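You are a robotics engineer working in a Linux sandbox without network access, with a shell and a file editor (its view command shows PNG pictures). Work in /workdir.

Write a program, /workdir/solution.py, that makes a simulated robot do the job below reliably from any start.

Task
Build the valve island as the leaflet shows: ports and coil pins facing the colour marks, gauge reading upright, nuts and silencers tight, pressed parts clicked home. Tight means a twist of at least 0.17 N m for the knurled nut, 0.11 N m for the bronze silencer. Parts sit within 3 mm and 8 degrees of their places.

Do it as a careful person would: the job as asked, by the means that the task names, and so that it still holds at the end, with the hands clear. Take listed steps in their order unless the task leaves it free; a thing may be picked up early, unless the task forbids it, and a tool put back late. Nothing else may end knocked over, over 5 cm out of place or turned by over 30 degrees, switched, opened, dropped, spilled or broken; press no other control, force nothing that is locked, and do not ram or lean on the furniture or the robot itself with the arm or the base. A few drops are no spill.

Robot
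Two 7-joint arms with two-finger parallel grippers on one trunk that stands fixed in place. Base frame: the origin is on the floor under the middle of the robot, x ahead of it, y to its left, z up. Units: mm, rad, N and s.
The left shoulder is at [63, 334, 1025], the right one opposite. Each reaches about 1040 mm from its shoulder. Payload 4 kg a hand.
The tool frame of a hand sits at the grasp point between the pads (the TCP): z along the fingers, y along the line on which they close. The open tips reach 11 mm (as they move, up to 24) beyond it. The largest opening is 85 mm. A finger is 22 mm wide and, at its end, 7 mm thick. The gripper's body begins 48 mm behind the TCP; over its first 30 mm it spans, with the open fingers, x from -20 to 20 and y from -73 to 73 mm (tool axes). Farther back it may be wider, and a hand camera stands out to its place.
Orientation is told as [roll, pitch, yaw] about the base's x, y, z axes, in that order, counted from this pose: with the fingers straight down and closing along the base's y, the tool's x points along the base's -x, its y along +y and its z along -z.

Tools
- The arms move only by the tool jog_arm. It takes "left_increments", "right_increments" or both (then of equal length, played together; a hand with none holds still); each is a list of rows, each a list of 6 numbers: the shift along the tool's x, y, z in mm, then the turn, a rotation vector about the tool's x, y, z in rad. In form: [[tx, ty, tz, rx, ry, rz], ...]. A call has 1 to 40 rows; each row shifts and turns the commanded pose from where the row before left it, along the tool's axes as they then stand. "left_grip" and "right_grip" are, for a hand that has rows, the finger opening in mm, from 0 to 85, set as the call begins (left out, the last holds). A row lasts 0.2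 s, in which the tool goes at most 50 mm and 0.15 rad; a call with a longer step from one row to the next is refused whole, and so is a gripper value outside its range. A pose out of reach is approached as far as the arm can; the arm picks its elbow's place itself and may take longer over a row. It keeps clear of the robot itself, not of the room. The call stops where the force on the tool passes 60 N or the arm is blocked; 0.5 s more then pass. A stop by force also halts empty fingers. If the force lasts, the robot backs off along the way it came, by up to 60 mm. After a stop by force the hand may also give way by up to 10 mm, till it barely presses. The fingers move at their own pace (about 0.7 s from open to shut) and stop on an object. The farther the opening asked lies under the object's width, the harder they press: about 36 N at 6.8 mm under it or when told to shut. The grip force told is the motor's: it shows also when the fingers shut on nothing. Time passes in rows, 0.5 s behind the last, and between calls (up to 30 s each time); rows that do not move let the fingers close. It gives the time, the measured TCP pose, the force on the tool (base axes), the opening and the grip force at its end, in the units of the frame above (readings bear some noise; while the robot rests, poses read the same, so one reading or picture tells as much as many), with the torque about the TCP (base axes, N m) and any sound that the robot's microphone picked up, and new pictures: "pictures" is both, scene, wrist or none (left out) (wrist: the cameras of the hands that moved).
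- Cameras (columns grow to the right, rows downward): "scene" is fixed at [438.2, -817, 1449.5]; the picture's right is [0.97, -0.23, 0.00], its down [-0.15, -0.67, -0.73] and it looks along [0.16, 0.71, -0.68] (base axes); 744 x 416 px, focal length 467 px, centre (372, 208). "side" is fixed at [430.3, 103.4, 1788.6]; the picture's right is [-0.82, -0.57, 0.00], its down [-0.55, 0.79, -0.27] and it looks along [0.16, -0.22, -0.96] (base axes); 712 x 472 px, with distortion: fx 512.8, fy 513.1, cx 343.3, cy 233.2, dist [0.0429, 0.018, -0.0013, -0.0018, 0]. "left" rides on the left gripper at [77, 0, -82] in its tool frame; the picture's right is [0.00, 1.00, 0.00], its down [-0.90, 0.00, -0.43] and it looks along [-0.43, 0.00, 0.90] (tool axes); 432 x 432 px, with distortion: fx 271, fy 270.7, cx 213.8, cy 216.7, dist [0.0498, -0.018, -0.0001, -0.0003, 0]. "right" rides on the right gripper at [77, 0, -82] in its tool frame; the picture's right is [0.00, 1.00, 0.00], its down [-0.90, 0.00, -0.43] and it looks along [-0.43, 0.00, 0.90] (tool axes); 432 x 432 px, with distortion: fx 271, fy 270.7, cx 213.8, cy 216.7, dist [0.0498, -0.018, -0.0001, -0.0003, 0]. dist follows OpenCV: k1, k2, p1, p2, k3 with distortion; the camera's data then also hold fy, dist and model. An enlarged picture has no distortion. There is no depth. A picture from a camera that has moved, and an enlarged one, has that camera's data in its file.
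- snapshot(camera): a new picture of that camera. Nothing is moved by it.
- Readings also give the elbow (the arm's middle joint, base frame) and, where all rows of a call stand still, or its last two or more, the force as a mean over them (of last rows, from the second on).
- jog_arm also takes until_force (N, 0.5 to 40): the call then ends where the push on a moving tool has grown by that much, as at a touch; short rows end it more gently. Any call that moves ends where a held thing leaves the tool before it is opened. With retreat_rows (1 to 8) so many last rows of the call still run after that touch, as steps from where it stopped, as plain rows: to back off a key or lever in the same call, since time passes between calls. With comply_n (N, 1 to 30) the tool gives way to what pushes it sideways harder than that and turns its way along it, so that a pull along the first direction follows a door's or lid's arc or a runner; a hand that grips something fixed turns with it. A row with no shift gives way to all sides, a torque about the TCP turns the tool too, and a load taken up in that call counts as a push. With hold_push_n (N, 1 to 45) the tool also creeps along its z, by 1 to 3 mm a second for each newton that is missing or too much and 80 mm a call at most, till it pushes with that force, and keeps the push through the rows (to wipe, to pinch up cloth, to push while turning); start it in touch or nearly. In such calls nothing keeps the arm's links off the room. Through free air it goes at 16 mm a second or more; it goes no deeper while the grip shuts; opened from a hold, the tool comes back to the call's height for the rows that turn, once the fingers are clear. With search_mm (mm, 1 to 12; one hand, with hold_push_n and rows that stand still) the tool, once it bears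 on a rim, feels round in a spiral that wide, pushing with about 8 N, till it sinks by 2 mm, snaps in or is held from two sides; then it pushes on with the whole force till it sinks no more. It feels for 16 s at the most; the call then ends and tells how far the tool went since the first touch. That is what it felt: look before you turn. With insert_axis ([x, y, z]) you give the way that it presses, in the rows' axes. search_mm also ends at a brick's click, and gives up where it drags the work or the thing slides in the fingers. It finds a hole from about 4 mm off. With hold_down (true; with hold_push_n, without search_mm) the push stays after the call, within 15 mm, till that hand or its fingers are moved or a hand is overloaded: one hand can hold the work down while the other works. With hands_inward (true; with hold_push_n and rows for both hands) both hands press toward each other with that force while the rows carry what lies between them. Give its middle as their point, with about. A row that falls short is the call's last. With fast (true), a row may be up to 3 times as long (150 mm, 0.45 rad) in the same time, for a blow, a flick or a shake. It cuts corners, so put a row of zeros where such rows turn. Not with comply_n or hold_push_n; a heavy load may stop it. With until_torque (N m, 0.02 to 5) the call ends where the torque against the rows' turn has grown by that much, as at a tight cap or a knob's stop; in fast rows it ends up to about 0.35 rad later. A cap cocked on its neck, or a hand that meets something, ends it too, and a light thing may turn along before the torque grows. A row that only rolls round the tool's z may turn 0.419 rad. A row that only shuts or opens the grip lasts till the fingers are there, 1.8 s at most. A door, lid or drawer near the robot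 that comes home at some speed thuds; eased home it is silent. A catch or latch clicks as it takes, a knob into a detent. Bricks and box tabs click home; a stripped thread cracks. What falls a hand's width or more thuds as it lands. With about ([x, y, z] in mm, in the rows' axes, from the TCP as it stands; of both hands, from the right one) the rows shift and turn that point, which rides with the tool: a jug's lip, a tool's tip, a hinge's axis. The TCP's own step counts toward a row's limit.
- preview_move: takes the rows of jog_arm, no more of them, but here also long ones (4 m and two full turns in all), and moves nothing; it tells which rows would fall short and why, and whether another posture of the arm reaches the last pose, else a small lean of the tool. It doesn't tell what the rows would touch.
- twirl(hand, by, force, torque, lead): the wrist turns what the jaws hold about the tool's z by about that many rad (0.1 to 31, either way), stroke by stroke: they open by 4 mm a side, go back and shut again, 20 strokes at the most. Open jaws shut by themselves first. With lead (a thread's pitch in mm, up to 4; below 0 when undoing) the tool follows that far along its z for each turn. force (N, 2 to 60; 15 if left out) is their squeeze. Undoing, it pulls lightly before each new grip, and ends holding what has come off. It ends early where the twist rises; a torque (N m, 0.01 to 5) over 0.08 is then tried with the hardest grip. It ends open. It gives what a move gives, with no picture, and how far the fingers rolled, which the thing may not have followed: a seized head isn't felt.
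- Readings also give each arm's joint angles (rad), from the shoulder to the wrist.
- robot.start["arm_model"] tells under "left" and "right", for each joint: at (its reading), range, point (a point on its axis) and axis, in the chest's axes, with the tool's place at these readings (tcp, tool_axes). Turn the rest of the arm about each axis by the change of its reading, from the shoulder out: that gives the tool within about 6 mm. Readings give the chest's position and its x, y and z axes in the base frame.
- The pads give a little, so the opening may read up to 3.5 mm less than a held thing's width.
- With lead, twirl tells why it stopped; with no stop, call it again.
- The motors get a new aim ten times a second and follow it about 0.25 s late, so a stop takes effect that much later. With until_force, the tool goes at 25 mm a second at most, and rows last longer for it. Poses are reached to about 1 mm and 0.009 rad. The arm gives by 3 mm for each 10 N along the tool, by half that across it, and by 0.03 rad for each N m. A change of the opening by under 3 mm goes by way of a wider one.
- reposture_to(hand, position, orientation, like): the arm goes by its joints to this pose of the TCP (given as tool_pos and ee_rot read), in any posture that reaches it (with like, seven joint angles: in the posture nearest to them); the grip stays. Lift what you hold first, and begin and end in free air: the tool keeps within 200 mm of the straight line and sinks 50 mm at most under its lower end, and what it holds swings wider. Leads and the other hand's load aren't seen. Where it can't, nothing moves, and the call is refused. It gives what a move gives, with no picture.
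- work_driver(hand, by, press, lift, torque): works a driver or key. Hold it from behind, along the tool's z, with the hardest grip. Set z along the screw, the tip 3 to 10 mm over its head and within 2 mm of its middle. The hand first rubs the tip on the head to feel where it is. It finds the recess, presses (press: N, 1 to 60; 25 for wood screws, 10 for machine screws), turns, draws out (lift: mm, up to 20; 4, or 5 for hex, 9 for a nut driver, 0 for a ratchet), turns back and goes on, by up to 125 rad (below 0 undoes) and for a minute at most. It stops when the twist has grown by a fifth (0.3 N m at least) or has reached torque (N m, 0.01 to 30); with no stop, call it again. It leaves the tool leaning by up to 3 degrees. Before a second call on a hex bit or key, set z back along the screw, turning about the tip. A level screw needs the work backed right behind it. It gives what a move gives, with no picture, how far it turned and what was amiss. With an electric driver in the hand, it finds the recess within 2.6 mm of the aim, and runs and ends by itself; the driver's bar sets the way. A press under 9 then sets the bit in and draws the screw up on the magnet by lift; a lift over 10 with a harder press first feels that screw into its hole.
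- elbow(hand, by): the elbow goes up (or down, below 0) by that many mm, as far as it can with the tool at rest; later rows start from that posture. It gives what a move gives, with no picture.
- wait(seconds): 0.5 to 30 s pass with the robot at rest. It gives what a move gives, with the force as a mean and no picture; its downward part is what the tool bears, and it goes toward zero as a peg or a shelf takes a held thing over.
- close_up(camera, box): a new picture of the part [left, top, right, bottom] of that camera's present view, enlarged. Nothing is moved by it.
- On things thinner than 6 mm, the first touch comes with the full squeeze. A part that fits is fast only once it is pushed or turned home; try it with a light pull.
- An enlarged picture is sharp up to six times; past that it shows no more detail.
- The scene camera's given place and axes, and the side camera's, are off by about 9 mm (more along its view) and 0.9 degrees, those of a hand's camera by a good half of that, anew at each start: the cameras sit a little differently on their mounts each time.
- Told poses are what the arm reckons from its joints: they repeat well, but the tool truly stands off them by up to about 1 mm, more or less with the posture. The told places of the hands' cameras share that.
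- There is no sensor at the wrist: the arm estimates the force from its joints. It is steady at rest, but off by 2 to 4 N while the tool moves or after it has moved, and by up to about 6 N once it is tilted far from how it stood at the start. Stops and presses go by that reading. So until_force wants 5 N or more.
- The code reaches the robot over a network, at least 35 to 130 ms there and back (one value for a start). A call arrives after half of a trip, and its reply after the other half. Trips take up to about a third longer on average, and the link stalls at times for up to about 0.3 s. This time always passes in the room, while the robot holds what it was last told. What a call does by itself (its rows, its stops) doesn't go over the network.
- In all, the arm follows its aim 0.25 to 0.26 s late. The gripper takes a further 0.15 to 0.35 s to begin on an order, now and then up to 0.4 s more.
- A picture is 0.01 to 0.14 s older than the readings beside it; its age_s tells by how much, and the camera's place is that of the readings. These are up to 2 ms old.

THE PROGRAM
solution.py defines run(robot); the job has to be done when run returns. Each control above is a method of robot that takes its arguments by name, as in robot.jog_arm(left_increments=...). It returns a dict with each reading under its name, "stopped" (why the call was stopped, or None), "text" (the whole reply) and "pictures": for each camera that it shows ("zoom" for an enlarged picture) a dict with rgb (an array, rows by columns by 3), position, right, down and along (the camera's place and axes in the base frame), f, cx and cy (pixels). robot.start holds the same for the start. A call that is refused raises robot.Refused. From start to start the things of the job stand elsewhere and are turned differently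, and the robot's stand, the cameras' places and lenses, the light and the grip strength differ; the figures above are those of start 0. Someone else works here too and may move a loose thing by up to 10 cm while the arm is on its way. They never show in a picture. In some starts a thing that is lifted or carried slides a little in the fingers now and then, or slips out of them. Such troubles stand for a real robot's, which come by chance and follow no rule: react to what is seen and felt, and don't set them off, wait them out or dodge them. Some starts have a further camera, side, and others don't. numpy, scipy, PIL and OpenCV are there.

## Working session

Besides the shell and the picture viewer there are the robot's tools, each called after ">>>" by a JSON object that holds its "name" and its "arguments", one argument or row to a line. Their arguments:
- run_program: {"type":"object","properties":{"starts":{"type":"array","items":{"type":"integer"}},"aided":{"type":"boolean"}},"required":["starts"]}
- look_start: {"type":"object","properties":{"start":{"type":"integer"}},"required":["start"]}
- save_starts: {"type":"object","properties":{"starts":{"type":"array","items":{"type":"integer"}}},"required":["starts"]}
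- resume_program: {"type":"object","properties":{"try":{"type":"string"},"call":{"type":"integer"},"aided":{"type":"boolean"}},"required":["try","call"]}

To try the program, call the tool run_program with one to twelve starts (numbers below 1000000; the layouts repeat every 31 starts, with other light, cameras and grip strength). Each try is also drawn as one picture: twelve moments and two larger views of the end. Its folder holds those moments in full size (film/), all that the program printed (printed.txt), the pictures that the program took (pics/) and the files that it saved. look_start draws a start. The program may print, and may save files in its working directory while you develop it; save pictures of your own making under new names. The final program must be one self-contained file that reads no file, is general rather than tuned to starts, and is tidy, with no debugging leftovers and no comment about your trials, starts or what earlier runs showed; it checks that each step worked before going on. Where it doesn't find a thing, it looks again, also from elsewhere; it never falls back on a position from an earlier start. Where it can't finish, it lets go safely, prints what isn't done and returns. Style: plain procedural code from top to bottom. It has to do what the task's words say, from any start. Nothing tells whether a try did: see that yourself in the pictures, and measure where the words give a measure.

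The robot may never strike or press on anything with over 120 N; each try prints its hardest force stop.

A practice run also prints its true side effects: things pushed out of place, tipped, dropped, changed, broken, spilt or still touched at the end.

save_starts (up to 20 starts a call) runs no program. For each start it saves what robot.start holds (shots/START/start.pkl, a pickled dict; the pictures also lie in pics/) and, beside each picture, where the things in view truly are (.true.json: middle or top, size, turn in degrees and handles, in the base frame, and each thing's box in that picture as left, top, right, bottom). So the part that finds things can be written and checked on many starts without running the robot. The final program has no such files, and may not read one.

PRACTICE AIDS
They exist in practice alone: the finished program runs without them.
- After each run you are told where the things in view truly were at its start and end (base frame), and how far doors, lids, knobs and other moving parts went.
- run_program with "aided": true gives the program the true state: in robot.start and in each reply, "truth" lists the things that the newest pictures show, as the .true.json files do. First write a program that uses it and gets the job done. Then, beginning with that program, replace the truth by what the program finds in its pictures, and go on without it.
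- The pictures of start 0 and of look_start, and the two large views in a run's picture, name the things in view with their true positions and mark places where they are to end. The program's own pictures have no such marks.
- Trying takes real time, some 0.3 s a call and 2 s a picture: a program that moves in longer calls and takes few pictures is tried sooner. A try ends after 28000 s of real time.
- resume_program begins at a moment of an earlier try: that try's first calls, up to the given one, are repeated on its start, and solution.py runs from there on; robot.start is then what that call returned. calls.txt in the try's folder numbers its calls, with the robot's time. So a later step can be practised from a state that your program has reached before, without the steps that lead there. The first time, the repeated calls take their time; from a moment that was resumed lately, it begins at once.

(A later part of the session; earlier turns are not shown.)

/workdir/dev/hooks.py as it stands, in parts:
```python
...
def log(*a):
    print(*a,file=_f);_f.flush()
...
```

```bash
cd /workdir && cat src/50_finding.py
```

```text
# ---------------------------------------------------------------- finding the things

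LEAST_SCORE = 0.22
SURE_SCORE = 0.34
GUESSES = {"standing": 12, "lying": 40, "propped": 80}      # how many poses are tried on a patch of colour


def find_leaflet(pictures):
    """The leaflet's pose: where its white margin stands out most from what is round it."""
    foot = [[[0, y, z] for z in (5, -3)] for y in range(-200, 201, 20)]
    sides = [[[0, side * y, z] for y in (207.5, 212.5)] for side in (-1, 1) for z in range(8, 70, 6)]
    pictures = [picture for picture in pictures if apply(inv(world["bench"]), picture["camera"][:3, 3])[0] > -100]
    best = world["bench"] @ shift(100, -52, -MANIFOLD_HEIGHT)
    for pairs, spans, step in ((foot, (51, 0, 75), 3), (foot + sides, (3, 160, 3), 3),
                               (foot + sides, (6, 6, 12), 3), (foot + sides, (3, 3, 3), 1)):
        xs, ys, angles = (np.arange(-span, span + 1, step) for span in spans)
        poses = [best @ shift(x, y) @ turn("z", angle / 5) for x in xs for y in ys for angle in angles]
        points = np.array([apply(pose @ turn("y", LEAFLET_LEAN), pairs) for pose in poses])
        contrast = np.zeros(len(poses))
        for picture in pictures:
            inside, outside = (sample(picture["tones"].mean(2), project(picture, points[:, :, k])) for k in (0, 1))
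            contrast += np.sum(np.clip(inside - outside, -1, 3) * (inside * outside > 10), 1)
        best = poses[contrast.argmax()]
    return best @ turn("y", LEAFLET_LEAN)


def fixtures():
    return placed([MANIFOLD, BLOCK], world["bench"]) + placed([LEAFLET], world["leaflet"])


def screens_near(point, own=None):
    """What may stand between a camera and a part at this point."""
    near = [part for part in world["parts"] if part is not own and norm(part["pose"][:3, 3] - point) < 130]
    return fixtures() + [body for part in near for body in solids_of(part)[:4]]


def solids_of(part):
    return placed(SOLIDS[part["kind"]], part["pose"])


def colour_maps(picture):
    """For each colour of the parts: 1 where it shows, 0 where not, 1/2 where a fixed thing has it too."""
    bench, leaflet, zoom = world["bench"], world["leaflet"], picture["zoom"]
    fingers = silhouette(picture, picture["fingers"], 7 * zoom)
    pale = silhouette(picture, fixtures() + placed([LEAFLET_FOOT], leaflet), 2 * zoom)
    elsewhere = ~silhouette(picture, placed([BENCH], bench))
    elsewhere = cv2.dilate(elsewhere.astype(np.uint8), disc(5)) > 0
    printed = silhouette(picture, placed([LEAFLET_PRINT], leaflet))
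    marks, rings, gaskets = (silhouette(picture, placed(solids, bench), 2 * zoom) for solids in MANIFOLD_PAINTED)
    known = {"black": marks | gaskets | fingers, "blue": marks | rings}

    rgb = picture["tones"] ** 2
    bare = ~(fingers | pale | elsewhere)
    rgb = rgb / np.median(rgb[bare] if bare.sum() > 2000 else rgb[~fingers], 0) * np.float32([0.96, 1.0, 1.06])
    hue, saturation, value = cv2.split(cv2.cvtColor(rgb, cv2.COLOR_RGB2HSV))
    bare = np.float32(bare & (saturation < 0.25) & (value > 0.7) & (value < 1.8))
    window = (int(91 * zoom),) * 2
    value /= (cv2.blur(value * bare, window) + 0.02) / (cv2.blur(bare, window) + 0.02)
    shows = {"white": (value > 1.22) & (saturation < 0.2),
             "red": (abs(wrapped(hue)) < 16) & (saturation > 0.35),
             "bronze": (hue > 18) & (hue < 40) & (saturation > 0.25),
             "yellow": (hue >= 40) & (hue < 70) & (saturation > 0.2),
             "green": (hue > 110) & (hue < 175) & (saturation > 0.27),
             "blue": (hue > 205) & (hue < 240) & (saturation > 0.35),
             "black": np.clip((0.72 - value) / 0.33, 0, 1.1) * (saturation < 0.3)}
    known["white"] = pale & ~rimmed_discs(value, picture["f"] / (picture["camera"][2, 3] - BENCH_HEIGHT - 50))
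    return {colour: np.float32(mask * np.where(known.get(colour, marks) | printed | elsewhere, 0.5, 1))
            for colour, mask in shows.items()}


def rimmed_discs(value, scale):
    """Where a dark rim parts a pale disc of the dial's size from its surroundings."""
    pale = np.uint8((value > 1.1) & (value > 0.8 * cv2.dilate(value, disc(3))))
    mask = np.zeros_like(pale)
    for contour in cv2.findContours(pale, cv2.RETR_LIST, cv2.CHAIN_APPROX_SIMPLE)[0]:
        hull = cv2.convexHull(contour)
        radius = cv2.minEnclosingCircle(hull)[1]
        if 14 < radius / scale < 24 and cv2.contourArea(hull) > 2.5 * radius ** 2:
            cv2.fillConvexPoly(mask, hull, 1)
    return cv2.dilate(mask, disc(1)) > 0


def level_of(kind, pose):
    return apply(pose, corners_of(SOLIDS[kind]))[:, 2].min()


def settled(kind, pose, level):
    """The pose raised or lowered till the part rests on a level."""
    return shift(z=level - level_of(kind, pose)) @ pose


def attitudes(kind, upright, step=12):
    """The ways in which a part can stand, or else lie or lean."""
    if upright:
        tilts = [np.eye(4)]
    elif kind in ROUND:
        tilts = [turn("y", angle) for angle in ((90, 180) if kind == "nut" else (30, 60, 90, 180))]
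    else:
        tilts = [turn("x", 90), turn("x", -90), turn("y", 90)] + [turn("x", 180)] * (kind in ("coil", "plate"))
    return [turn("z", heading) @ tilt for tilt in tilts
            for heading in ([0] if kind in ROUND and abs(tilt[2, 2]) > 0.99 else range(0, 360, step))]


def any_attitudes(kind):
    """Attitudes all round, for a part that is propped up on other things."""
    return [turn("z", heading) @ turn("y", tilt) @ turn("z", spin)
            for heading in range(0, 360, 20) for tilt in range(0, 181, 30)
            for spin in ([0] if kind in ROUND or tilt in (0, 180) else range(0, 360, 45))]


def key_colour(kind, pose):
    return "black" if kind == "gauge" and tilt_of(pose) > 75 else KEY_COLOUR[kind]


def stencil(window, kind, pose):
    """1 where the part shows its key colour and -1 round that, scaled so that a full match sums to 1."""
    mask = np.zeros(window["rgb"].shape[:2], np.uint8)
    for body in sorted(placed(SOLIDS[kind], pose), key=lambda body: body["corners"][:, 2].mean()):
        hull = cv2.convexHull(np.round(16 * project(window, body["corners"])).astype(np.int32))
        cv2.fillConvexPoly(mask, hull, int(body["colour"] == key_colour(kind, pose)), cv2.LINE_8, 4)
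    ring = cv2.dilate(mask, np.ones((5, 5), np.uint8)) - mask
    return np.float32(mask / max(mask.sum(), 100) - 0.6 * ring / max(ring.sum(), 1))


def window_on(picture, point, half):
    """A square of the picture round a point, at one pixel to the mm."""
    f = apply(inv(picture["camera"]), point)[2]
    window = {"camera": picture["camera"], "f": f, "centre": np.zeros(2), "rgb": grid(half, half, 1)}
    window["centre"] = half - project(window, point)
    window["pixels"] = picture["centre"] + (window["rgb"][..., 1::-1] + half - window["centre"]) * picture["f"] / f
    return window


def shows_dial(kind, pose):
    return kind == "gauge" and tilt_of(pose) < 45


def read_needle(picture, pose):
    """The gauge's pose, turned about its stem as its red needle shows."""
    angles = np.radians(np.arange(360))[:, None]
    radii = np.arange(4.0, 13.0, 0.5)
    dial = np.dstack([radii * np.cos(angles), radii * np.sin(angles), np.full((360, len(radii)), DIAL_HEIGHT)])
    redness = (sample(picture["tones"], project(picture, apply(pose, dial))) @ [1, -0.55, -0.55]).mean(1)
    redness = sum(np.roll(redness, step) * (6 - abs(step)) for step in range(-5, 6))
    return pose @ turn("z", redness.argmax() - NEEDLE_HEADING)


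def may_stand_in_hole(kind, pose):
    return (kind in STEM_LENGTH and tilt_of(pose) < 45 and pose[2, 3] > BENCH_HEIGHT + 3
            and top_under(pose[:3, 3]) > BENCH_HEIGHT)


def could_rest(part):
    """Whether something bears the part, and its body keeps out of the manifold and the block."""
    if may_stand_in_hole(part["kind"], part["pose"]) and not part["propped"]:
        return part["level"] > top_under(part["pose"][:3, 3]) - 18
    borne = part["level"] <= top_under(centre_of(part))
    if part["propped"]:
        points = apply(part["pose"], cloud_of(part["kind"]))
        borne = any((points @ body["normals"].T - body["offsets"]).max(1).min() < 8
                    for body in screens_near(centre_of(part), part))
    return borne and all(point[2] > top_under(point) for point in core_of(part))


def examine(picture, maps, part, screens, reaches=(4.0, 2.0, 1.0)):
    """Fits a part near where it is thought to be, and scores it by its edges and colour."""
    kind, pose, level = part["kind"], part["pose"], part["level"]
    sway = 10 * (kind in ROUND and 10 < tilt_of(pose) < 80)
    sunk = may_stand_in_hole(kind, pose)
    play = [10, 10, 15, 15, 15, 15] if part["propped"] else [6, 6, 4 * sunk, sway, sway, 12]
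    pose, edges, share = fit_edges(picture, SOLIDS[kind], pose, screens, shift(*centre_of(part)), play, reaches)
    if part["propped"]:
        level = max(level_of(kind, pose), BENCH_HEIGHT)
    elif sunk:
        level = max(pose[2, 3], BENCH_HEIGHT + 4)
    if kind in ROUND:
        heading = np.degrees(np.arctan2(pose[1, 2], pose[0, 2])) if abs(pose[2, 2]) < 0.999 else 0
        pose = shift(*pose[:3, 3]) @ turn("z", heading) @ turn("y", tilt_of(pose))
    pose = settled(kind, pose, level)
    if shows_dial(kind, pose):
        pose = read_needle(picture, pose)
    window = window_on(picture, apply(pose, middle_of(kind)), 45)
    colour = float(np.sum(stencil(window, kind, pose) * sample(maps[key_colour(kind, pose)], window["pixels"])))
    return {**part, "pose": pose, "level": level, "score": edges * max(colour, 0), "share": share,
            "range": window["f"], "edges": edges}


def guesses_for(picture, maps, kind, pixel, level, way):
    """Parts of a kind that match the patch of colour at a pixel, the best first."""
    upright = way == "standing"
    point = on_level(picture, pixel, level + (middle_of(kind)[2] if upright else 15))
    half = 42 if kind == "plate" or "valve" in kind else 28
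    small, large = window_on(picture, point, half), window_on(picture, point, half + 24)
    patches = {colour: sample(maps[colour], large["pixels"]) for colour in maps}
    guesses = []
    for attitude in any_attitudes(kind) if way == "propped" else attitudes(kind, upright):
        pose = settled(kind, attitude, level)
        middle = apply(pose, middle_of(kind))
        pose = shift(*on_level(picture, pixel, middle[2]) - middle) @ pose
        middle = apply(pose, middle_of(kind))
        scores = cv2.matchTemplate(patches[key_colour(kind, pose)], stencil(small, kind, pose), cv2.TM_CCORR)
        _, score, _, corner = cv2.minMaxLoc(scores)
        guesses.append((score, shift(*on_level(large, project(small, middle) + corner, middle[2]) - middle) @ pose))
    guesses.sort(key=lambda guess: -guess[0])
    return [{"kind": kind, "pose": pose, "level": level, "propped": way == "propped", "fitted": False}
            for score, pose in guesses[:GUESSES[way]] if score > max(0.35, 0.75 * guesses[0][0])]


def top_under(point):
    """The level of the manifold, block or bench under a point."""
    return max([BENCH_HEIGHT] + [body["corners"][:, 2].max() for body in fixtures()[:2]
                                 if (body["normals"][:4] @ point < body["offsets"][:4]).all()])


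def identify(picture, maps, kinds, pixel, way):
    """The part that best explains a patch of colour, if it is standing, lying or propped as 'way' says."""
    upright, propped = way == "standing", way == "propped"
    tops = {top_under(on_level(picture, pixel, BENCH_HEIGHT + height)) for height in (35, 50)} - {BENCH_HEIGHT}
    screens = picture["fingers"] + screens_near(on_level(picture, pixel, BENCH_HEIGHT))
    rough = []
    for kind in kinds:
        levels = {BENCH_HEIGHT, *tops, *(top - upright * STEM_LENGTH.get(kind, 0) for top in tops)}
        rough += [examine(picture, maps, guess, screens, (5.0, 3.0) if propped else (3.0,)) for level in levels
                  for guess in guesses_for(picture, maps, kind, pixel, level + 10 * propped, way)]
    rough = [part for part in rough if part["share"] > 0.5 and could_rest(part)]
    rough.sort(key=lambda part: -part["score"])
    found = [examine(picture, maps, part, screens) for part in rough[:4 if upright else 8]]
    found = [part for part in found if way != "lying" or tilt_of(part["pose"]) > 12]
    return max(found, key=lambda part: part["score"], default={"score": 0.0})


def worth(part):
    """How far a sighting can be trusted."""
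    return part["score"] * part["share"] / np.sqrt(part["range"])


def take_stock(picture, thorough=True, anew=None):
    """Brings the list of loose parts up to date with what a picture shows.

    Whatever is near the point 'anew' is made out from scratch.
    """
    maps = colour_maps(picture)
    doubted = []
    for part in sorted((part for part in world["parts"] if not part["fitted"]), key=worth):
        screens = picture["fingers"] + screens_near(part["pose"][:3, 3], part)
        if outline(picture, SOLIDS[part["kind"]], part["pose"], screens)[2] > 0.75 * part["share"]:
            seen = examine(picture, maps, part, screens)
            faintly = seen["score"] > LEAST_SCORE or seen["edges"] > 0.4
            if anew is not None and norm(centre_of(part) - anew) < 22:
                forget(part)
                doubted += [seen] * faintly
            elif seen["score"] > SURE_SCORE and seen["edges"] > 0.5:
                if worth(seen) > 0.9 * worth(part) or norm(centre_of(seen) - centre_of(part)) > 4:
                    part.update(seen)
            elif seen["edges"] < 0.5 and (seen["range"] < 1.3 * part["range"] or seen["score"] < 0.3 * LEAST_SCORE):
                forget(part)
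                doubted += [max(part, seen, key=worth)] * faintly
    add_new_parts(picture, maps, thorough)
    for part in doubted:
        rivals = [other for other in world["parts"] if not other["fitted"] and clash(part, other)]
        if all(worth(part) > worth(other) for other in rivals):
            for other in rivals:
                forget(other)
            world["parts"].append(part)
    for kind in SOLIDS:
        ranked = sorted(parts_of(kind), key=lambda part: -part["score"])
        for part in ranked[COUNT[kind]:]:
            if part["score"] < SURE_SCORE:
                forget(part)


def parts_of(kind):
    return [part for part in world["parts"] if part["kind"] == kind]


def add_new_parts(picture, maps, thorough):
    """Explains the patches of colour that no known part accounts for."""
    margin = 4 * picture["zoom"]
    explained = silhouette(picture, [body for part in world["parts"] for body in solids_of(part)], margin)
    border = np.pad(np.zeros(np.subtract(explained.shape, 24), bool), 12, constant_values=True)
    blind = silhouette(picture, picture["fingers"], 10) | border
    blur = 4 * picture["f"] / (picture["camera"][2, 3] - BENCH_HEIGHT)
    for colour in maps:
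        kinds = [kind for kind in SOLIDS if KEY_COLOUR[kind] == colour]
        fresh = maps[colour] ** 2 * ~explained
        seeds = (cv2.GaussianBlur(fresh, (0, 0), blur) - 0.6 * cv2.blur(fresh, (int(14 * blur),) * 2)) * ~blind
        while seeds.max() > 0.35:
            maps[colour][explained] = np.minimum(maps[colour][explained], 0.25)
            pixel = cv2.minMaxLoc(seeds)[3]
            cv2.circle(seeds, pixel, int(5 * blur), 0, -1)
            part = identify(picture, maps, kinds, pixel, "standing")
            if thorough and part["score"] < 0.45:
                lacking = [kind for kind in kinds + ["gauge"] * (colour == "black")
                           if sum(other["score"] > SURE_SCORE for other in parts_of(kind)) < COUNT[kind]]
                lying = identify(picture, maps, lacking, pixel, "lying")
                part = lying if lying["score"] > 1.15 * part["score"] else part
            if thorough and part["score"] < SURE_SCORE and "terrain" in world:
                missing = [kind for kind in lacking if len(parts_of(kind)) < COUNT[kind]]
                propped = identify(picture, maps, missing, pixel, "propped")
                note("propped", pixel, part["score"], propped["score"], propped.get("kind"), propped.get("edges"))
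                part = propped if propped["score"] > 1.3 * part["score"] else part
            if part["score"] > LEAST_SCORE:
                world["parts"].append(part)
                explained |= silhouette(picture, solids_of(part), margin)
                seeds[explained] = 0


def centre_of(part):
    return apply(part["pose"], middle_of(part["kind"]))


def core_of(part):
    """A few points well inside a part."""
    return np.array([0.8 * body["corners"].mean(0) + 0.2 * centre_of(part) for body in solids_of(part)[:3]])


def clash(part, other):
    """Whether two sightings take up the same room."""
    return (norm(centre_of(part) - centre_of(other)) < 20
            or norm(core_of(part)[:, None] - core_of(other), axis=2).min() < 11)


def forget(part):
    world["parts"] = [other for other in world["parts"] if other is not part]
```

```bash
cd /workdir && cat src/70_looking.py; cat dev/ed.py; cat dev/tn2.py; cat dev/off.py
```

```text
# ---------------------------------------------------------------- looking round

def travel(hand, pose, opening=None):
    """Takes the hand over everything on the bench to a pose, where it is to have an opening."""
    width = min(float(reading(hand, "width")), 85)
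    narrow, wide = sorted((width, width if opening is None else opening))
    if wide - narrow < 5 or np.isfinite(crowding(np.array([tool_pose(hand), pose]), round(wide))).all():
        return move(hand, *route(hand, tool_pose(hand), pose, wide), grip=opening)
    set_fingers(hand, narrow)
    there = move(hand, *route(hand, tool_pose(hand), pose, narrow))
    if there and opening > narrow:
        set_fingers(hand, opening)
    return there


def reposture(hand, pose, joints):
    """Takes the arm by its joints to a pose and a posture. Tells whether it found a way in a few goes."""
    orientation = Rotation.from_matrix((pose @ turn("y", 180))[:3, :3]).as_euler("xyz").tolist()
    for _ in range(3):
        try:
            command("reposture_to", hand=hand, position=pose[:3, 3].tolist(), orientation=orientation, like=joints)
            return True
        except world["robot"].Refused:
            continue
    return False


def unwind(hand):
    """Brings the arm to its resting posture: at once, or else in stages that keep the hand high and off the wall."""
    if reposture(hand, rest_pose(hand), REST_JOINTS):
        return
    joints, shares = reading(hand, "joint angles"), np.linspace(0.1, 1, 10)[:, None]
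    courses = [joints + shares * (REST_JOINTS - joints) + np.sin(np.pi * shares) * [swing, rise, 0, fold, 0, 0, 0]
               for swing in (-0.4, 0, 0.4) for rise in (-0.5, -0.25, 0) for fold in (-0.3, 0, 0.3)]

    def clearance(course):
        poses = np.array([arm_at(hand, stage)[0] for stage in course])
        x, y, z = np.vstack([poses[:, :3, 3], wrist(poses)]).T
        return min(z.min() - BENCH_HEIGHT - 100, rest_pose(hand)[0, 3] + 170 - x.max(), (SIDE[hand] * y).min())

    course = max(courses, key=clearance)
    if clearance(course) < 0 or not all(reposture(hand, arm_at(hand, stage)[0], stage.tolist()) for stage in course):
        raise RuntimeError(f"the {hand} arm could not be unwound")


def park(hand):
    """Takes a hand to its rest and unwinds its arm there. Tells whether anything had to move."""
    away = error_to(hand, rest_pose(hand))[0] > 20
    if away:
        (travel if "terrain" in world else move)(hand, rest_pose(hand))
    wound = abs(reading(hand, "joint angles") - REST_JOINTS).max() > 0.25
    if wound:
        unwind(hand)
    return away or wound


def make_room_for(hand):
    """Parks the other hand, and this one too if its arm has drifted into a cramped posture."""
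    park(HANDS[hand == HANDS[0]])
    joints = reading(hand, "joint angles")
    if joints[1] < 0.2 or joints[5] < 0 or abs(joints[2] - REST_JOINTS[2]) > 0.9:
        park(hand)


def least_contortion(hand, poses):
    """The cost of the easier way through the poses, and whether that is by way of the arm's rest."""
    direct = contortion(hand, reading(hand, "joint angles"), poses)
    return (direct, False) if direct < 1.5 else min((direct, False), (contortion(hand, REST_JOINTS, poses) + 1.5, True))


def easiest(plans, count):
    """The best few of some plans once the arm's contortion along their courses is counted in."""
    ranked = []
    for plan in sorted(plans, key=lambda plan: plan["cost"]):
        if sum(other["cost"] <= plan["cost"] for other in ranked) < count:
            ranked.append({**plan, "cost": plan["cost"] + least_contortion(plan["hand"], plan["course"])[0]})
    return sorted(ranked, key=lambda plan: plan["cost"])[:count]


def can_reach(hand, poses):
    """Whether the empty hand can go through the poses, if need be from its rest."""
    if least_contortion(hand, poses)[1]:
        park(hand)
    return in_reach(hand, poses) or (park(hand) and in_reach(hand, poses))


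def find_manifold():
    """The manifold's rough pose, looked for from one place after another."""
    for hand, x, y in (("left", 660, -40), ("right", 660, -40), ("left", 560, 100), ("right", 560, -150)):
        make_room_for(hand)
        move(hand, viewpoint([x, y, BENCH_HEIGHT + MANIFOLD_HEIGHT], 330, -20 * SIDE[hand]), grip=85)
        score, pose = spot_manifold(photograph(hand))
        if score > 0.4:
            return pose
    raise RuntimeError("the manifold was not found")


def calibrate(hand, manifold):
    """Finds how the hand's camera sits on its mount. Gives the manifold's pose as this arm reckons it."""
    make_room_for(hand)
    side, pictures = SIDE[hand], []
    for farther in (0, 30):
        for y, distance, heading, lean in ((-50, 200, -20, 27), (40, 180, -65, 30), (0, 270, -35, 35),
                                           (30, 220, -20, 50), (50, 190, 25, 40), (110, 200, -5, 27)):
            move(hand, viewpoint(apply(manifold, [0, y * side, 0]), distance + farther, heading * side, lean), grip=85)
            pictures.append(photograph(hand))
        error, pose, misfit = solve_mount(pictures, manifold)
        if misfit < 0.7:
            world["mount error"][hand] = error
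            return pose
    raise RuntimeError(f"the {hand} hand's camera could not make out the manifold")


def survey_views(hand, variant=0):
    """Pictures of the hand's half of the bench. Each variant looks from other places."""
    make_room_for(hand)
    dx, dy, heading = ((0, 0, 0), (45, -75, 0), (-10, 60, -30))[variant % 3]
    pictures = []
    for x, y in ((30, 120), (-210, 120), (-210, 390), (30, 390)):
        point = apply(world["manifold"][hand], [x + dx, (y + dy) * SIDE[hand] - 40, -MANIFOLD_HEIGHT])
        views = [viewpoint(point, 310, heading * SIDE[hand], lean) for lean in (CAMERA_LEAN, 33, 40)]
        view = next((view for view in views if np.isfinite(strain(hand, view, 0))), views[0])
        if "terrain" in world:
            travel(hand, view, 85)
        else:
            move(hand, view, grip=85)
        pictures.append(photograph(hand))
    return pictures


def read_survey(pictures):
    """Takes stock of the standing parts first, and looks for lying ones while any are lacking."""
    for picture in pictures:
        take_stock(picture, thorough=False)
    for picture in pictures:
        if any(len(parts_of(kind)) < COUNT[kind] for kind in SOLIDS):
            take_stock(picture)
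    map_terrain()


def get_bearings():
    """Finds the manifold, the leaflet and the loose parts."""
    for hand in HANDS:
        park(hand)
    manifold, pictures = find_manifold(), []
    for hand in HANDS:
        manifold = world["manifold"][hand] = calibrate(hand, manifold)
        pictures += survey_views(hand)
    world["bench"] = twist(np.mean([untwist(pose) for pose in world["manifold"].values()], 0))
    world["leaflet"] = find_leaflet(pictures)
    read_survey(pictures)
    for kind in SOLIDS:
        if world["searches"] < 2 and len(parts_of(kind)) < COUNT[kind]:
            search_bench(kind)


def search_bench(kind):
    """Looks the bench over anew, from other places than before, till all parts of a kind are known."""
    world["searches"] += 1
    map_terrain()
    for hand in sorted(HANDS, key=lambda hand: -error_to(hand, rest_pose(hand))[0]):
        if len(parts_of(kind)) < COUNT[kind]:
            read_survey(survey_views(hand, world["searches"]))


def look_at(hand, point, heading, distance=200.0, radius=None, own=None):
    """Brings the camera to where it has a clear view of a point, and takes a picture."""
    make_room_for(hand)
    map_terrain()
    choices = [(turned, lean, farther) for turned in range(-180, 180, 15) for lean in (10, 20, 30, 40, 50)
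               for farther in (0, 50, 100)]
    views = np.array([viewpoint(point, distance + farther, heading + turned, lean)
                      for turned, lean, farther in choices])
    costs = np.array([abs(turned) / 25 + abs(lean - 27) / 12 + farther / 40 for turned, lean, farther in choices])
    costs += 0.5 * strain(hand, views, 0) + 3 * crowding(shift(z=-15) @ views, 85)
    screens = screens_near(point, own)
    targets = point + np.array([[9, 9, 3], [9, -9, 3], [-9, 9, 3], [-9, -9, 3]])
    plans = [{"cost": cost + 2 * hidden(targets, (view @ CAMERA_MOUNT)[:3, 3], screens).sum(), "hand": hand,
              "course": [view]} for view, cost in zip(views, costs) if np.isfinite(cost)]
    for plan in easiest(plans, 8):
        if can_reach(hand, plan["course"]):
            travel(hand, *plan["course"], 85)
            break
    return photograph(hand) if radius is None else photograph(hand, point, radius)
def rep(p,*pairs):
    p='/workdir/'+p;s=open(p).read()
    for a,b in zip(pairs[::2],pairs[1::2]):
        assert s.count(a)==1,(s.count(a),a)
        s=s.replace(a,b)
    open(p,'w').write(s)
def func(p,name,new):
    import re
    p='/workdir/'+p;s=open(p).read()
    m=re.search(r'^def '+name+r'\(.*?(?=\n\n\n|\Z)',s,re.S|re.M);assert m,name
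    s=s[:m.start()]+new.strip('\n')+s[m.end():]
    open(p,'w').write(re.sub(r'\n{4,}','\n\n\n',s).strip('\n')+'\n')
import sys;sys.path.insert(0,'/workdir/dev')
from cp import *
import lib
for a in sys.argv[1:]:
    run,i,kind=a.split(':')
    L=load(run);world.update(pickle.loads(L[int(i)]['state']))
    part=parts_of(kind)[0];print(a,centre_of(part),part['pose'][:3,2],part['propped'],part['level'],apply(inv(world['leaflet']),centre_of(part)))
    t=time.time();P=plan_nudges(part);print(len(P),time.time()-t)
    for pl in P[:5]: print('  ',pl['drags'],round(pl['cost'],1),pl['push'][:2,3],pl['course'][1][:3,2])
import sys,pickle,glob,json,time;sys.path.insert(0,'/workdir/dev')
from lib import *
import lib
from mont import mont
np.set_printoptions(suppress=True,precision=2,linewidth=200)
def load(run):
    run=glob.glob(f'/workdir/runs/{run}')[0]
    L=pickle.load(open(run+'/log.pkl','rb'))
    for l in L: l['rgb']=cv2.imdecode(l['rgb'],1);l['tones']=tones(l['rgb']);l.setdefault('zoom',l['f']/271);l.setdefault('fingers',None);l['fingers']=l['fingers'] or placed(finger_solids(l['opening']),l['tool'])
    world.clear();world.update(pickle.load(open(run+'/world.pkl','rb')))
    return L
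def truth(s):
    th={}
    for f in glob.glob(f'/workdir/shots/{s}/pics/*.true.json'):
        for t in json.load(open(f))['things']: th[(t['name'],tuple(t['centre']))]=t
    return list(th.values())
def tri(*o):
    A=np.zeros((3,3));b=np.zeros(3)
    for p,u,v in o:
        C=p['camera'];d=unit(C[:3,:3]@np.r_[(np.array([u,v])-p['centre'])/p['f'],1]);M=np.eye(3)-np.outer(d,d);A+=M;b+=M@C[:3,3]
    return np.linalg.solve(A,b)

def draw(p,items,scale=1,im=None):
    im=cv2.resize(p['rgb'],None,fx=scale,fy=scale,interpolation=cv2.INTER_CUBIC)
    for sol,P in items:
        for u,v in (project(p,outline(p,sol,P,[])[0])+.5)*scale-.5: cv2.circle(im,(int(round(u*8)),int(round(v*8))),3,(255,0,255),-1,cv2.LINE_AA,3)
    return im
NAMES={'solenoid coil':'coil','knurled nut':'nut','blanking plate':'plate','bronze silencer':'silencer','air coupling':'coupling'}
def tpose(t):
    k=NAMES.get(t['name'],t['name'])
    return k,shift(t['centre'][0],t['centre'][1],t['foot_top_z'][0])@turn('z',t['yaw']+90)@shift(4 if 'valve' in k else 7 if k=='coil' else 0)
```

```bash
cd /workdir && grep -h -A3 "search" runs/05[048]_*/log.txt | grep -v "^--" | head -5; for r in runs/0[1-5]*_start*; do [ -f $r/log.txt ] && awk -v r=$r '/leg /{k=$0} /touch/{t=$0} /search/{ if (k ~ /silencer/) {print r; print "   " t; print "   " $0; getline; print "   " substr($0,1,100)}}' $r/log.txt; done | cut -c1-150 | head -120
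```

```text
  #450 fit_load/lead_in {'right': 3, 'hold_push_n': 8, 'search_mm': 3, 'insert_axis': [-0.3, 0.0, 0.9]} t 830.0 [720.5, -134.9, 870.3] 41/21 F [-6.1, -2.6, 0.0] M 0.09 w 23.2 31.8 q [-0.2  1.1 -1.   1.2  0.9  0.9 -0. ] el 1238 STOP ['the right tool went since the first touch: [-2.5, -2.1, -0.5]', 'stopped in row 3 (right hand): it sank and bears again, or is held from two sides; the commanded pose is now the measured one']
>> search [-2.41 -2.03  6.64  0.01 -0.02  0.02]
  #451 fit_load/start_thread {'right': 6} t 831.8 [719.2, -130.2, 870.0] 1/21 F [-4.8, -1.9, -0.9] M -0.15 w 23.2 31.4 q [ 0.   0.9 -0.7  1.2  0.9  0.9 -0.9] el 1279  
  #452 start_thread/let_go/set_fingers {'right': 1, 'right_grip': 33.0} t 833.7 [719.2, -130.2, 870.0] 1/21 F [-0.7, -0.2, -0.4] M -0.08 w 33.1 0.0 q [ 0.   0.9 -0.7  1.2  0.9  0.9 -0.9] el 1280  
  #453 start_thread/let_go/move {'right': 2} t 834.6 [720.5, -128.8, 901.1] 1/21 F [0.0, 0.7, -0.2] M -0.06 w 33.1 0.1 q [ 0.   0.9 -0.7  1.2  0.9  1.  -0.8] el 1290  
```

```bash
cd /workdir && python3 - <<'E'
import glob,re
from collections import Counter
cnt=Counter()
for f in sorted(glob.glob('runs/0[1-5]*_start*/log.txt')):
    L=open(f).read().splitlines()
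    k=None
    for i,l in enumerate(L):
        if l.startswith('>> in hand'): k=l.split()[3] if l.split()[3] not in('red','yellow','green','blue') else 'valve'
        if l.startswith('>> touch'):
            t=l;cnt[k]+=1
        if l.startswith('>> search'):
            nxt=[x for x in L[i+1:i+4] if x.startswith('  #')]
            print(f.split('/')[1],k,t[9:40],l[9:40],nxt[0][2:40] if nxt else '')
print(cnt)
E
```

```text
012_start1 gauge [ 0.07 -0.53  9.74 -0.    0.     [-0.07 -0.17 -2.56 -0.    0.   #500 fit_load/let_go/set_fingers {'rig
013_start15 plate [ 0.11 -0.18 11.8  -0.   -0.     [-1.52 -1.9   7.38  0.01 -0.   #138 fit_load/lead_in/feel_way {'right
013_start15 plate [-0.25 -0.77 11.47  0.01  0.     [-1.57 -0.61  5.21  0.01 -0.01 #145 fit_load/lead_in/feel_way {'right
013_start5 coupling [ 0.1  -0.67  9.31 -0.    0.     [ 1.75 -0.02  2.99 -0.01  0.01 #503 fit_load/press_home/feel_way {'ri
013_start8 coil [ 0.53  0.54 30.03  0.01  0.     [-0.13  0.6   1.99 -0.01 -0.01 #221 fit_load/let_go/set_fingers {'rig
013_start8 silencer [-1.51 -0.23  9.17 -0.   -0.     [-1.11 -0.06  8.94  0.   -0.02 #517 fit_load/lead_in/feel_way {'right
014_start10 gauge [ 1.25  0.34 13.93 -0.   -0.01   [ 0.15  0.59  0.28  0.01 -0.   #463 fit_load/let_go/set_fingers {'rig
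014_start10 coupling [ 0.2   0.31 13.26  0.01 -0.     [-0.11 -0.14  2.46  0.01  0.   #482 fit_load/press_home/feel_way {'ri
014_start14 nut [ 0.35 -0.43 11.28 -0.   -0.01   [ 0.2  -0.27  7.43 -0.01 -0.02 #265 fit_load/screw_home {'left': 6} t
014_start15 nut [ 0.29 -0.44 12.05  0.01  0.     [ 0.14  0.23  7.46 -0.   -0.02 #286 fit_load/screw_home {'left': 6} t
014_start2 coupling [ 0.03  0.11  9.57 -0.    0.     [ 0.1  -0.37  2.36 -0.    0.01 #492 fit_load/press_home/feel_way {'ri
014_start3 valve [-0.04 -0.32  6.06  0.   -0.01   [-0.79  0.38  0.53  0.   -0.   #104 fit_load/let_go/set_fingers {'lef
014_start3 valve [ 0.61 -0.11  6.76 -0.    0.     [-1.14  0.42 -1.11  0.   -0.   #123 fit_load/let_go/set_fingers {'lef
014_start3 coupling [-0.13 -0.71  9.13 -0.    0.     [ 1.62  0.24  2.66 -0.01 -0.   #480 fit_load/press_home/feel_way {'ri
015_start14 coupling [-0.22  0.25 13.23 -0.    0.     [ 0.89  1.42  9.78 -0.02 -0.   #571 carry/travel/move {'right': 7} t 
016_start32 nut [ 0.54 -0.12 11.4   0.   -0.     [ 0.52  0.02  6.79  0.   -0.03 #306 fit_load/screw_home {'left': 6} t
016_start32 coupling [-0.16  0.11 12.13  0.    0.     [ 1.08  0.65  1.86  0.01 -0.   #541 fit_load/press_home/feel_way {'ri
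016_start42 gauge [ 1.02 -0.35 14.37  0.   -0.01   [-0.42  4.68 10.4   0.   -0.01 #503 fit_load/press_home/feel_way {'ri
016_start44 gauge [-0.46 -0.44 11.45 -0.01  0.01   [-0.88 -0.2  -0.83  0.01  0.02 #499 press_home/let_go/set_fingers {'r
016_start44 coupling [ 0.78  0.03 12.4  -0.   -0.     [ 1.39  0.56  2.35  0.01 -0.   #568 fit_load/press_home/feel_way {'ri
019_start17 nut [ 0.22 -0.46 11.62 -0.01 -0.     [ 0.92 -0.32  6.55 -0.01 -0.02 #286 fit_load/start_thread {'left': 6}
019_start17 silencer [ 0.56  1.17  8.05  0.01 -0.     [0.42 0.98 7.72 0.   0.   0.   #509 fit_load/lead_in/feel_way {'right
019_start17 silencer [ 0.59  1.    7.77 -0.   -0.     [ 1.    1.23  7.54  0.01 -0.02 #515 fit_load/lead_in/feel_way {'right
019_start17 silencer [ 0.12  0.78  7.08  0.    0.     [ 0.41  1.19  6.86  0.02 -0.01 #521 fit_load/lead_in/feel_way {'right
019_start17 gauge [ 0.59 -0.31 13.06 -0.   -0.     [-1.19  1.43 -0.98 -0.01 -0.01 #647 press_home/let_go/set_fingers {'r
019_start19 silencer [ 0.07 -0.82  7.9  -0.    0.     [-0.49 -0.02  7.04  0.02  0.01 #571 fit_load/lead_in/feel_way {'right
019_start21 silencer [-0.11 -0.21  7.35  0.01  0.     [ 0.06 -0.19  7.35  0.01  0.   #509 fit_load/lead_in/feel_way {'right
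019_start22 gauge [-0.1  -0.18 11.8   0.    0.     [ 0.41 -0.41  0.   -0.01 -0.01 #575 press_home/let_go/set_fingers {'r
019_start23 valve [ 0.18 -0.57  4.81 -0.01  0.     [-0.18 -0.03  0.34  0.    0.01 #103 press_home/let_go/set_fingers {'l
019_start23 nut [ 1.48  1.02 13.16  0.   -0.     [ 0.14  0.2   6.6   0.01 -0.01 #410 fit_load/start_thread {'right': 6
019_start25 valve [ 0.16  0.91  6.84  0.    0.     [-0.45  0.65  0.61  0.01  0.01 #166 press_home/let_go/set_fingers {'r
021_start73 silencer [-0.34 -0.68  8.13  0.    0.     [-0.54 -0.27  7.25  0.02  0.   #511 lead_in/is_caught/ease_off {'righ
021_start73 silencer [-0.03 -0.53  7.16 -0.   -0.01   [-0.01  0.06  6.44  0.02 -0.01 #519 fit_load/start_thread {'right': 6
021_start74 valve [ 1.69 -0.12  6.85  0.    0.     [-0.27 -0.04 -0.06  0.    0.   #138 press_home/let_go/set_fingers {'r
021_start75 valve [ 0.07  0.14  6.32  0.    0.01   [-0.76 -0.06  0.61  0.    0.01 #141 press_home/let_go/set_fingers {'l
025_start62 nut [ 1.48 -1.24 13.9  -0.01 -0.     [ 0.09 -0.39  6.96 -0.01 -0.02 #451 fit_load/start_thread {'left': 6}
028_start101 valve [-0.1   0.59  4.96 -0.    0.     [-0.44  0.29 -0.32 -0.    0.   #123 press_home/let_go/set_fingers {'r
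028_start101 plate [ 0.32 -0.01  4.92  0.    0.     [-0.   -0.43 -0.16 -0.   -0.   #144 press_home/let_go/set_fingers {'r
028_start101 gauge [-0.01  0.65 13.07 -0.01  0.01   [ 1.3  -0.97 -1.2  -0.   -0.01 #555 press_home/let_go/set_fingers {'r
028_start105 silencer [-0.21  0.34  9.79  0.   -0.     [ 0.04  0.38  9.67  0.01 -0.02 #566 fit_load/lead_in/is_caught {'righ
028_start109 silencer [ 0.33 -0.99  7.14  0.01  0.     [ 0.01 -1.02  6.91  0.01  0.   #470 fit_load/lead_in/is_caught {'righ
028_start110 nut [ 0.12 -0.09 11.17  0.    0.     [-0.52  1.33  6.06  0.01  0.01 #283 fit_load/start_thread {'left': 6}
028_start110 gauge [ 0.42  0.33 12.9   0.    0.     [-1.36  1.23 -1.21 -0.    0.   #590 press_home/let_go/set_fingers {'r
028_start112 silencer [ 0.03 -0.5   7.17  0.    0.     [-0.06 -0.13  6.66  0.02  0.01 #523 fit_load/start_thread {'right': 6
028_start115 silencer [ 1.2   1.99 13.86  0.01 -0.01   [ 1.74  2.25 13.62  0.02 -0.02 #479 fit_load/lead_in/is_caught {'righ
028_start115 silencer [-0.    0.23  9.21 -0.   -0.     [ 0.69  0.76  8.87  0.01 -0.02 #485 fit_load/lead_in/is_caught {'righ
028_start115 silencer [ 0.04  1.03  9.06  0.   -0.     [ 0.58  1.16  8.91  0.01 -0.02 #494 fit_load/lead_in/is_caught {'righ
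028_start118 nut [ 0.81  0.88 12.65 -0.   -0.     [-0.07 -0.46  7.46 -0.   -0.   #261 fit_load/start_thread {'left': 6}
028_start98 nut [ 0.76 -0.62 10.93 -0.   -0.     [ 0.86 -0.76 10.55 -0.02 -0.02 #300 fit_load/lead_in/is_caught {'left
028_start98 nut [ 0.53 -0.44 10.68 -0.   -0.01   [ 0.61 -0.33 10.35  0.   -0.   #306 fit_load/lead_in/is_caught {'left
028_start98 nut [ 0.56 -0.48 10.19 -0.01  0.     [ 0.63 -0.51 10.08 -0.01 -0.01 #312 fit_load/lead_in/is_caught {'left
029_start131 gauge [ 0.03  0.06 12.56 -0.   -0.     [ 0.17 -0.39  0.37 -0.01 -0.   #583 press_home/let_go/set_fingers {'r
029_start138 valve [ 2.79  0.11  5.67 -0.   -0.01   [ 1.15 -0.56  0.12 -0.   -0.03 #143 press_home/let_go/set_fingers {'l
029_start139 coupling [ 0.57  0.85 13.45 -0.   -0.     [1.7  4.49 5.19 0.01 0.01 0.   #541 fit_load/press_home/bear_down {'r
029_start144 nut [ 0.08  0.02 11.46 -0.    0.     [-0.15 -0.56  7.08  0.   -0.   #249 fit_load/start_thread {'left': 6}
029_start145 silencer [ 0.   -0.5   7.35  0.01 -0.     [ 0.19 -0.98  6.26  0.03 -0.   #540 fit_load/start_thread {'right': 6
030_start134 silencer [-0.43  0.57  9.11  0.   -0.     [ 0.01 -0.32  7.84  0.02  0.01 #616 lead_in/is_caught/ease_off {'righ
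034_start163 gauge [-0.18  0.22 12.93 -0.01  0.     [ 1.65 -1.62 -1.4  -0.01 -0.01 #537 press_home/let_go/set_fingers {'r
034_start170 valve [-0.22 -0.13  4.82  0.    0.     [-0.74  0.17  0.5  -0.    0.01 #126 press_home/let_go/set_fingers {'l
034_start174 silencer [ 0.2  -0.91  8.59  0.    0.     [ 0.33 -0.42  7.98  0.03  0.   #499 lead_in/is_caught/ease_off {'righ
045_start48279 valve [ 0.22  0.55  4.95  0.01  0.     [ 0.11 -0.09  0.03  0.    0.   #128 press_home/let_go/set_fingers {'r
050_start200 nut [ 0.49  0.2  10.57  0.    0.     [-2.41 -2.03  6.64  0.01 -0.02 #451 fit_load/start_thread {'right': 6
050_start201 nut [ 0.54  0.82 10.29  0.01  0.01   [ 0.52  0.86 10.04  0.    0.01 #326 fit_load/lead_in/is_caught {'righ
050_start201 nut [ 0.29  0.4  10.11  0.   -0.     [ 0.26  0.44 10.    0.01 -0.01 #334 fit_load/lead_in/is_caught {'righ
050_start201 nut [ 0.29  0.87  9.96  0.   -0.01   [ 0.19  0.92  9.64 -0.    0.01 #345 fit_load/start_thread {'right': 6
050_start227 valve [-0.16  0.06  6.25  0.    0.     [-0.32 -0.43  0.24  0.    0.   #118 press_home/let_go/set_fingers {'r
054_start251 gauge [ 0.29  0.16 14.79 -0.    0.     [ 1.03  0.05  0.89  0.01 -0.02 #531 press_home/let_go/set_fingers {'r
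054_start252 silencer [ 0.76  0.42 10.37  0.    0.     [ 0.77  0.68 10.19  0.01  0.   #583 lead_in/is_caught/ease_off {'righ
054_start252 silencer [ 0.67  0.92 11.22 -0.   -0.01   [ 0.48  1.56 10.8   0.01 -0.   #594 lead_in/is_caught/ease_off {'righ
054_start252 silencer [ 1.15  1.13 10.9   0.   -0.01   [ 0.97  1.65 10.67  0.02 -0.   #604 lead_in/is_caught/ease_off {'righ
054_start256 silencer [-0.76 -0.41  8.85  0.   -0.     [-0.49 -0.2   8.6   0.01 -0.02 #516 lead_in/is_caught/ease_off {'righ
054_start259 valve [ 0.46 -0.19  5.13  0.   -0.01   [ 0.42  0.15  3.77 -0.   -0.02 #95 press_home/let_go/set_fingers {'le
054_start260 coil [-0.22  0.05 30.16 -0.   -0.     [-1.04 -0.28  1.5   0.01  0.01 #222 fit_load/let_go/set_fingers {'rig
054_start260 nut [ 0.31 -0.48 10.91  0.   -0.     [ 0.2  -0.21  7.56 -0.01 -0.02 #541 fit_load/start_thread {'left': 6}
054_start277 gauge [ 0.75  0.47 13.07  0.   -0.     [ 0.39  0.01  0.47 -0.   -0.01 #619 press_home/let_go/set_fingers {'r
058_start326 silencer [ 0.91  0.53  8.62 -0.   -0.     [-1.46 -1.06  6.15  0.   -0.02 #554 fit_load/start_thread {'right': 6
058_start327 nut [ 0.39  0.9  10.69 -0.   -0.01   [-0.17 -0.22  6.11  0.01 -0.02 #349 fit_load/start_thread {'right': 6
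058_start329 valve [-0.09 -0.87  6.08 -0.01  0.     [-0.08  0.35 -0.22  0.    0.   #64 press_home/let_go/set_fingers {'le
058_start331 silencer [ 0.17 -0.78  7.09  0.   -0.     [ 0.18 -0.57  6.81  0.02  0.   #503 lead_in/is_caught/ease_off {'righ
Counter({'valve': 491, 'nut': 491, 'coil': 485, 'silencer': 239, 'coupling': 130, 'plate': 127, 'gauge': 112, None: 1})
```

```bash
cd /workdir && grep -A12 "^>> search" runs/058_start331/log.txt runs/028_start109/log.txt runs/034_start174/log.txt runs/054_start256/log.txt | grep -E ">>|start_thread|carry" | cut -c1-140; grep -n -A22 "^>> search" runs/058_start326/log.txt | cut -c1-210
```

```text
runs/058_start331/log.txt:>> search [ 0.18 -0.57  6.81  0.02  0.   -0.05]
runs/058_start331/log.txt->> pull 0.1 0.8
runs/058_start331/log.txt->> pull 0.1 -3.0
runs/058_start331/log.txt->> pull 0.2 -5.3
runs/058_start331/log.txt-  #508 fit_load/start_thread {'right': 6} t 975.5 [633.8, -107.8, 810.6] 67/53 F [-3.3, -4.0, 3.0] M 0.17 w 17.9 4
runs/058_start331/log.txt-  #509 start_thread/let_go/set_fingers {'right': 1, 'right_grip': 33.0} t 977.1 [633.9, -107.9, 810.7] 67/53 F [1.
runs/058_start331/log.txt-  #510 start_thread/let_go/move {'right': 2} t 978.1 [635.2, -107.1, 838.9] 67/52 F [1.7, -0.7, -0.2] M 0.04 w 33.
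runs/028_start109/log.txt:>> search [ 0.01 -1.02  6.91  0.01  0.   -0.03]
runs/028_start109/log.txt->> pull 0.5 -17.6
runs/028_start109/log.txt-  #472 fit_load/start_thread {'right': 6} t 870.3 [633.3, -110.5, 808.1] 68/60 F [-3.8, -3.4, -7.5] M -0.26 w 17.5
runs/028_start109/log.txt-  #473 start_thread/let_go/set_fingers {'right': 1, 'right_grip': 33.0} t 872.3 [633.3, -110.5, 808.3] 68/60 F [-2
runs/028_start109/log.txt-  #474 start_thread/let_go/move {'right': 2} t 873.4 [633.4, -109.6, 839.4] 68/60 F [-2.1, -1.3, -1.7] M -0.19 w 3
runs/034_start174/log.txt:>> search [ 0.33 -0.42  7.98  0.03  0.   -0.06]
runs/034_start174/log.txt->> pull 0.3 -8.8
runs/034_start174/log.txt-  #502 fit_load/start_thread {'right': 6} t 943.1 [630.2, -206.0, 811.3] 58/52 F [-2.1, 9.8, 1.4] M 0.47 w 17.9 25
runs/034_start174/log.txt-  #503 start_thread/let_go/set_fingers {'right': 1, 'right_grip': 33.0} t 944.7 [630.2, -205.9, 811.3] 58/52 F [0.
runs/034_start174/log.txt-  #504 start_thread/let_go/move {'right': 2} t 945.7 [633.9, -214.8, 841.5] 57/51 F [1.1, -0.8, 1.7] M 0.16 w 32.8
runs/054_start256/log.txt:>> search [-0.49 -0.2   8.6   0.01 -0.02 -0.07]
runs/054_start256/log.txt->> pull 0.1 -1.4
runs/054_start256/log.txt->> pull 0.2 -4.3
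runs/054_start256/log.txt->> pull 0.3 -7.5
runs/054_start256/log.txt-  #522 fit_load/start_thread {'right': 6} t 1010.8 [670.8, -182.5, 812.0] -14/52 F [7.3, 1.1, 1.6] M 0.05 w 17.6 4
runs/054_start256/log.txt-  #523 start_thread/let_go/set_fingers {'right': 1, 'right_grip': 33.0} t 1012.4 [670.7, -182.5, 811.9] -14/52 F [
runs/054_start256/log.txt-  #524 start_thread/let_go/move {'right': 2} t 1013.4 [668.8, -185.1, 841.4] -14/52 F [3.6, -1.5, -0.4] M -0.17 w 
745:>> search [-1.46 -1.06  6.15  0.   -0.02 -0.05]
746-  #554 fit_load/start_thread {'right': 6} t 1013.6 [627.9, -76.0, 811.3] 128/-51 F [-0.8, 0.4, 10.0] M 0.08 w 17.9 23.6 q [ 0.7  1.1 -0.2  1.2  1.1  1.3  0.8] el 1212  
747-  #555 fit_load/start_thread/ease_off {'right': 2} t 1014.6 [627.8, -75.8, 811.3] 128/-51 F [-0.6, 1.3, 6.9] M 0.09 w 17.9 23.7 q [ 0.7  1.1 -0.2  1.2  1.1  1.3  0.9] el 1209  
748-  #556 start_thread/let_go/set_fingers {'right': 1, 'right_grip': 33.0} t 1016.1 [627.6, -75.9, 811.3] 128/-51 F [-1.2, 1.3, 2.5] M 0.01 w 32.6 0.0 q [ 0.7  1.1 -0.2  1.2  1.1  1.3  0.9] el 1210  
749-  #557 start_thread/let_go/move {'right': 2} t 1017.1 [627.2, -76.7, 838.4] 128/-50 F [0.1, 1.1, 2.3] M -0.08 w 32.6 0.1 q [ 0.7  1.1 -0.2  1.2  1.1  1.4  0.9] el 1228  
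750-  #558 park/travel/move {'right': 25} t 1022.7 [449.8, -399.9, 999.1] 0/5 F [1.0, 1.2, 0.0] M -0.09 w 32.6 0.1 q [-0.3  0.2 -0.1  1.8 -0.   1.1  0.2] el 1438  
751-  #559 park/unwind/reposture {'position': [450.0, -400.0, 1000.0], 'orientation': [0.0, 0.1, 3.1], 'like': [-1.1, 0.6, -1.5, 1.8, 0.7, 1.3, -0.5]} t 1026.8 [450.0, -400.3, 999.2] 0/5 F [-0.8, 0.4, 0.8] M -0
752-  #560 screw_home/can_reach/in_reach preview_move ['every row is in reach']
753-  #561 screw_home/travel/move {'right': 10, 'right_grip': 33.0} t 1030.2 [640.0, -90.7, 855.4] 40/16 F [-0.2, 0.6, 1.3] M -0.02 w 32.6 0.0 q [-0.2  1.1 -1.1  1.4  1.1  1.  -0.4] el 1239  
754-  #562 fit_load/screw_home/move {'right': 3} t 1031.4 [638.0, -91.2, 820.0] 40/16 F [0.0, -0.3, 5.1] M 0.03 w 32.6 0.0 q [-0.2  1.1 -1.1  1.4  1.1  0.9 -0.4] el 1223  
755-  #563 screw_home/roll_down/move {'right': 2} t 1032.3 [637.8, -90.3, 819.8] 40/16 F [-0.5, -1.3, 7.1] M 0.03 w 33.3 0.0 q [-0.2  1.1 -1.1  1.4  1.1  0.9 -0.4] el 1224  
756-  #564 screw_home/roll_down/move {'right': 2} t 1033.3 [638.0, -90.3, 819.5] 40/16 F [-1.0, -1.2, 8.4] M 0.05 w 33.6 1.3 q [-0.2  1.1 -1.1  1.4  1.1  0.9 -0.4] el 1224  
757-  #565 screw_home/roll_down/move {'right': 2} t 1034.2 [637.8, -89.9, 819.3] 40/16 F [-2.4, -0.5, 9.6] M 0.03 w 33.9 1.1 q [-0.2  1.1 -1.1  1.4  1.1  0.9 -0.4] el 1224  
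758-  #566 screw_home/roll_down/move {'right': 2} t 1035.2 [637.7, -89.6, 819.1] 40/16 F [-2.1, -0.3, 10.9] M 0.02 w 33.9 1.7 q [-0.2  1.1 -1.1  1.4  1.1  0.9 -0.4] el 1225  
759-  #567 screw_home/roll_down/move {'right': 2} t 1036.2 [638.1, -89.9, 819.2] 40/16 F [-2.2, -0.5, 12.1] M 0.03 w 33.9 1.4 q [-0.2  1.1 -1.1  1.4  1.1  0.9 -0.4] el 1225  
760-  #568 fit_load/screw_home/roll_down {'right': 36, 'right_grip': 21.0} t 1044.3 [638.1, -91.7, 812.4] 40/16 F [-0.6, 0.3, 1.4] M -0.09 w 21.1 0.1 q [-0.2  1.1 -1.1  1.4  1.1  0.9 -0.4] el 1220  
761-  #569 fit_load/screw_home/roll_down {'right': 36, 'right_grip': 21.0} t 1052.1 [637.9, -91.8, 812.0] 40/16 F [0.5, -0.5, 1.1] M 0.05 w 21.1 0.0 q [-0.2  1.1 -1.1  1.4  1.1  0.9 -0.4] el 1222  
762-  #570 fit_load/screw_home/roll_down {'right': 8, 'right_grip': 21.0} t 1054.2 [638.0, -91.8, 812.9] 40/16 F [-1.1, -0.2, 1.5] M -0.14 w 21.1 0.1 q [-0.2  1.1 -1.1  1.4  1.1  0.9 -0.4] el 1221  
763-  #571 screw_home/roll_down/set_fingers {'right': 1, 'right_grip': 33.0} t 1055.4 [638.2, -91.6, 812.7] 40/16 F [-0.9, 0.4, 1.0] M -0.17 w 33.3 0.0 q [-0.2  1.1 -1.1  1.4  1.1  0.9 -0.4] el 1221  
764-  #572 screw_home/tighten_once/move {'right': 8} t 1057.6 [639.9, -90.8, 804.0] 76/16 F [-0.2, 0.4, 0.9] M -0.08 w 33.3 0.1 q [-0.2  1.3 -1.2  1.3  1.1  1.1  0.4] el 1162  
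765-  #573 screw_home/tighten_once/set_fingers {'right': 1, 'right_grip': 0.0} t 1058.7 [639.9, -90.9, 804.1] 76/16 F [-0.2, 0.5, 0.6] M -0.05 w 0.0 18.3 q [-0.2  1.3 -1.2  1.3  1.1  1.1  0.4] el 1162  
766-  #574 screw_home/tighten_once/set_fingers {'right': 1, 'right_grip': 33.0} t 1060.1 [639.9, -90.8, 804.1] 76/16 F [-0.3, 0.2, 0.9] M -0.06 w 32.6 0.0 q [-0.2  1.3 -1.2  1.3  1.1  1.1  0.4] el 1162  
767-  #575 screw_home/roll_down/move {'right': 8} t 1062.3 [638.4, -91.1, 818.8] 40/16 F [-0.6, 0.7, 0.2] M -0.01 w 32.6 0.0 q [-0.2  1.1 -1.1  1.4  1.1  0.9 -0.4] el 1223  
```

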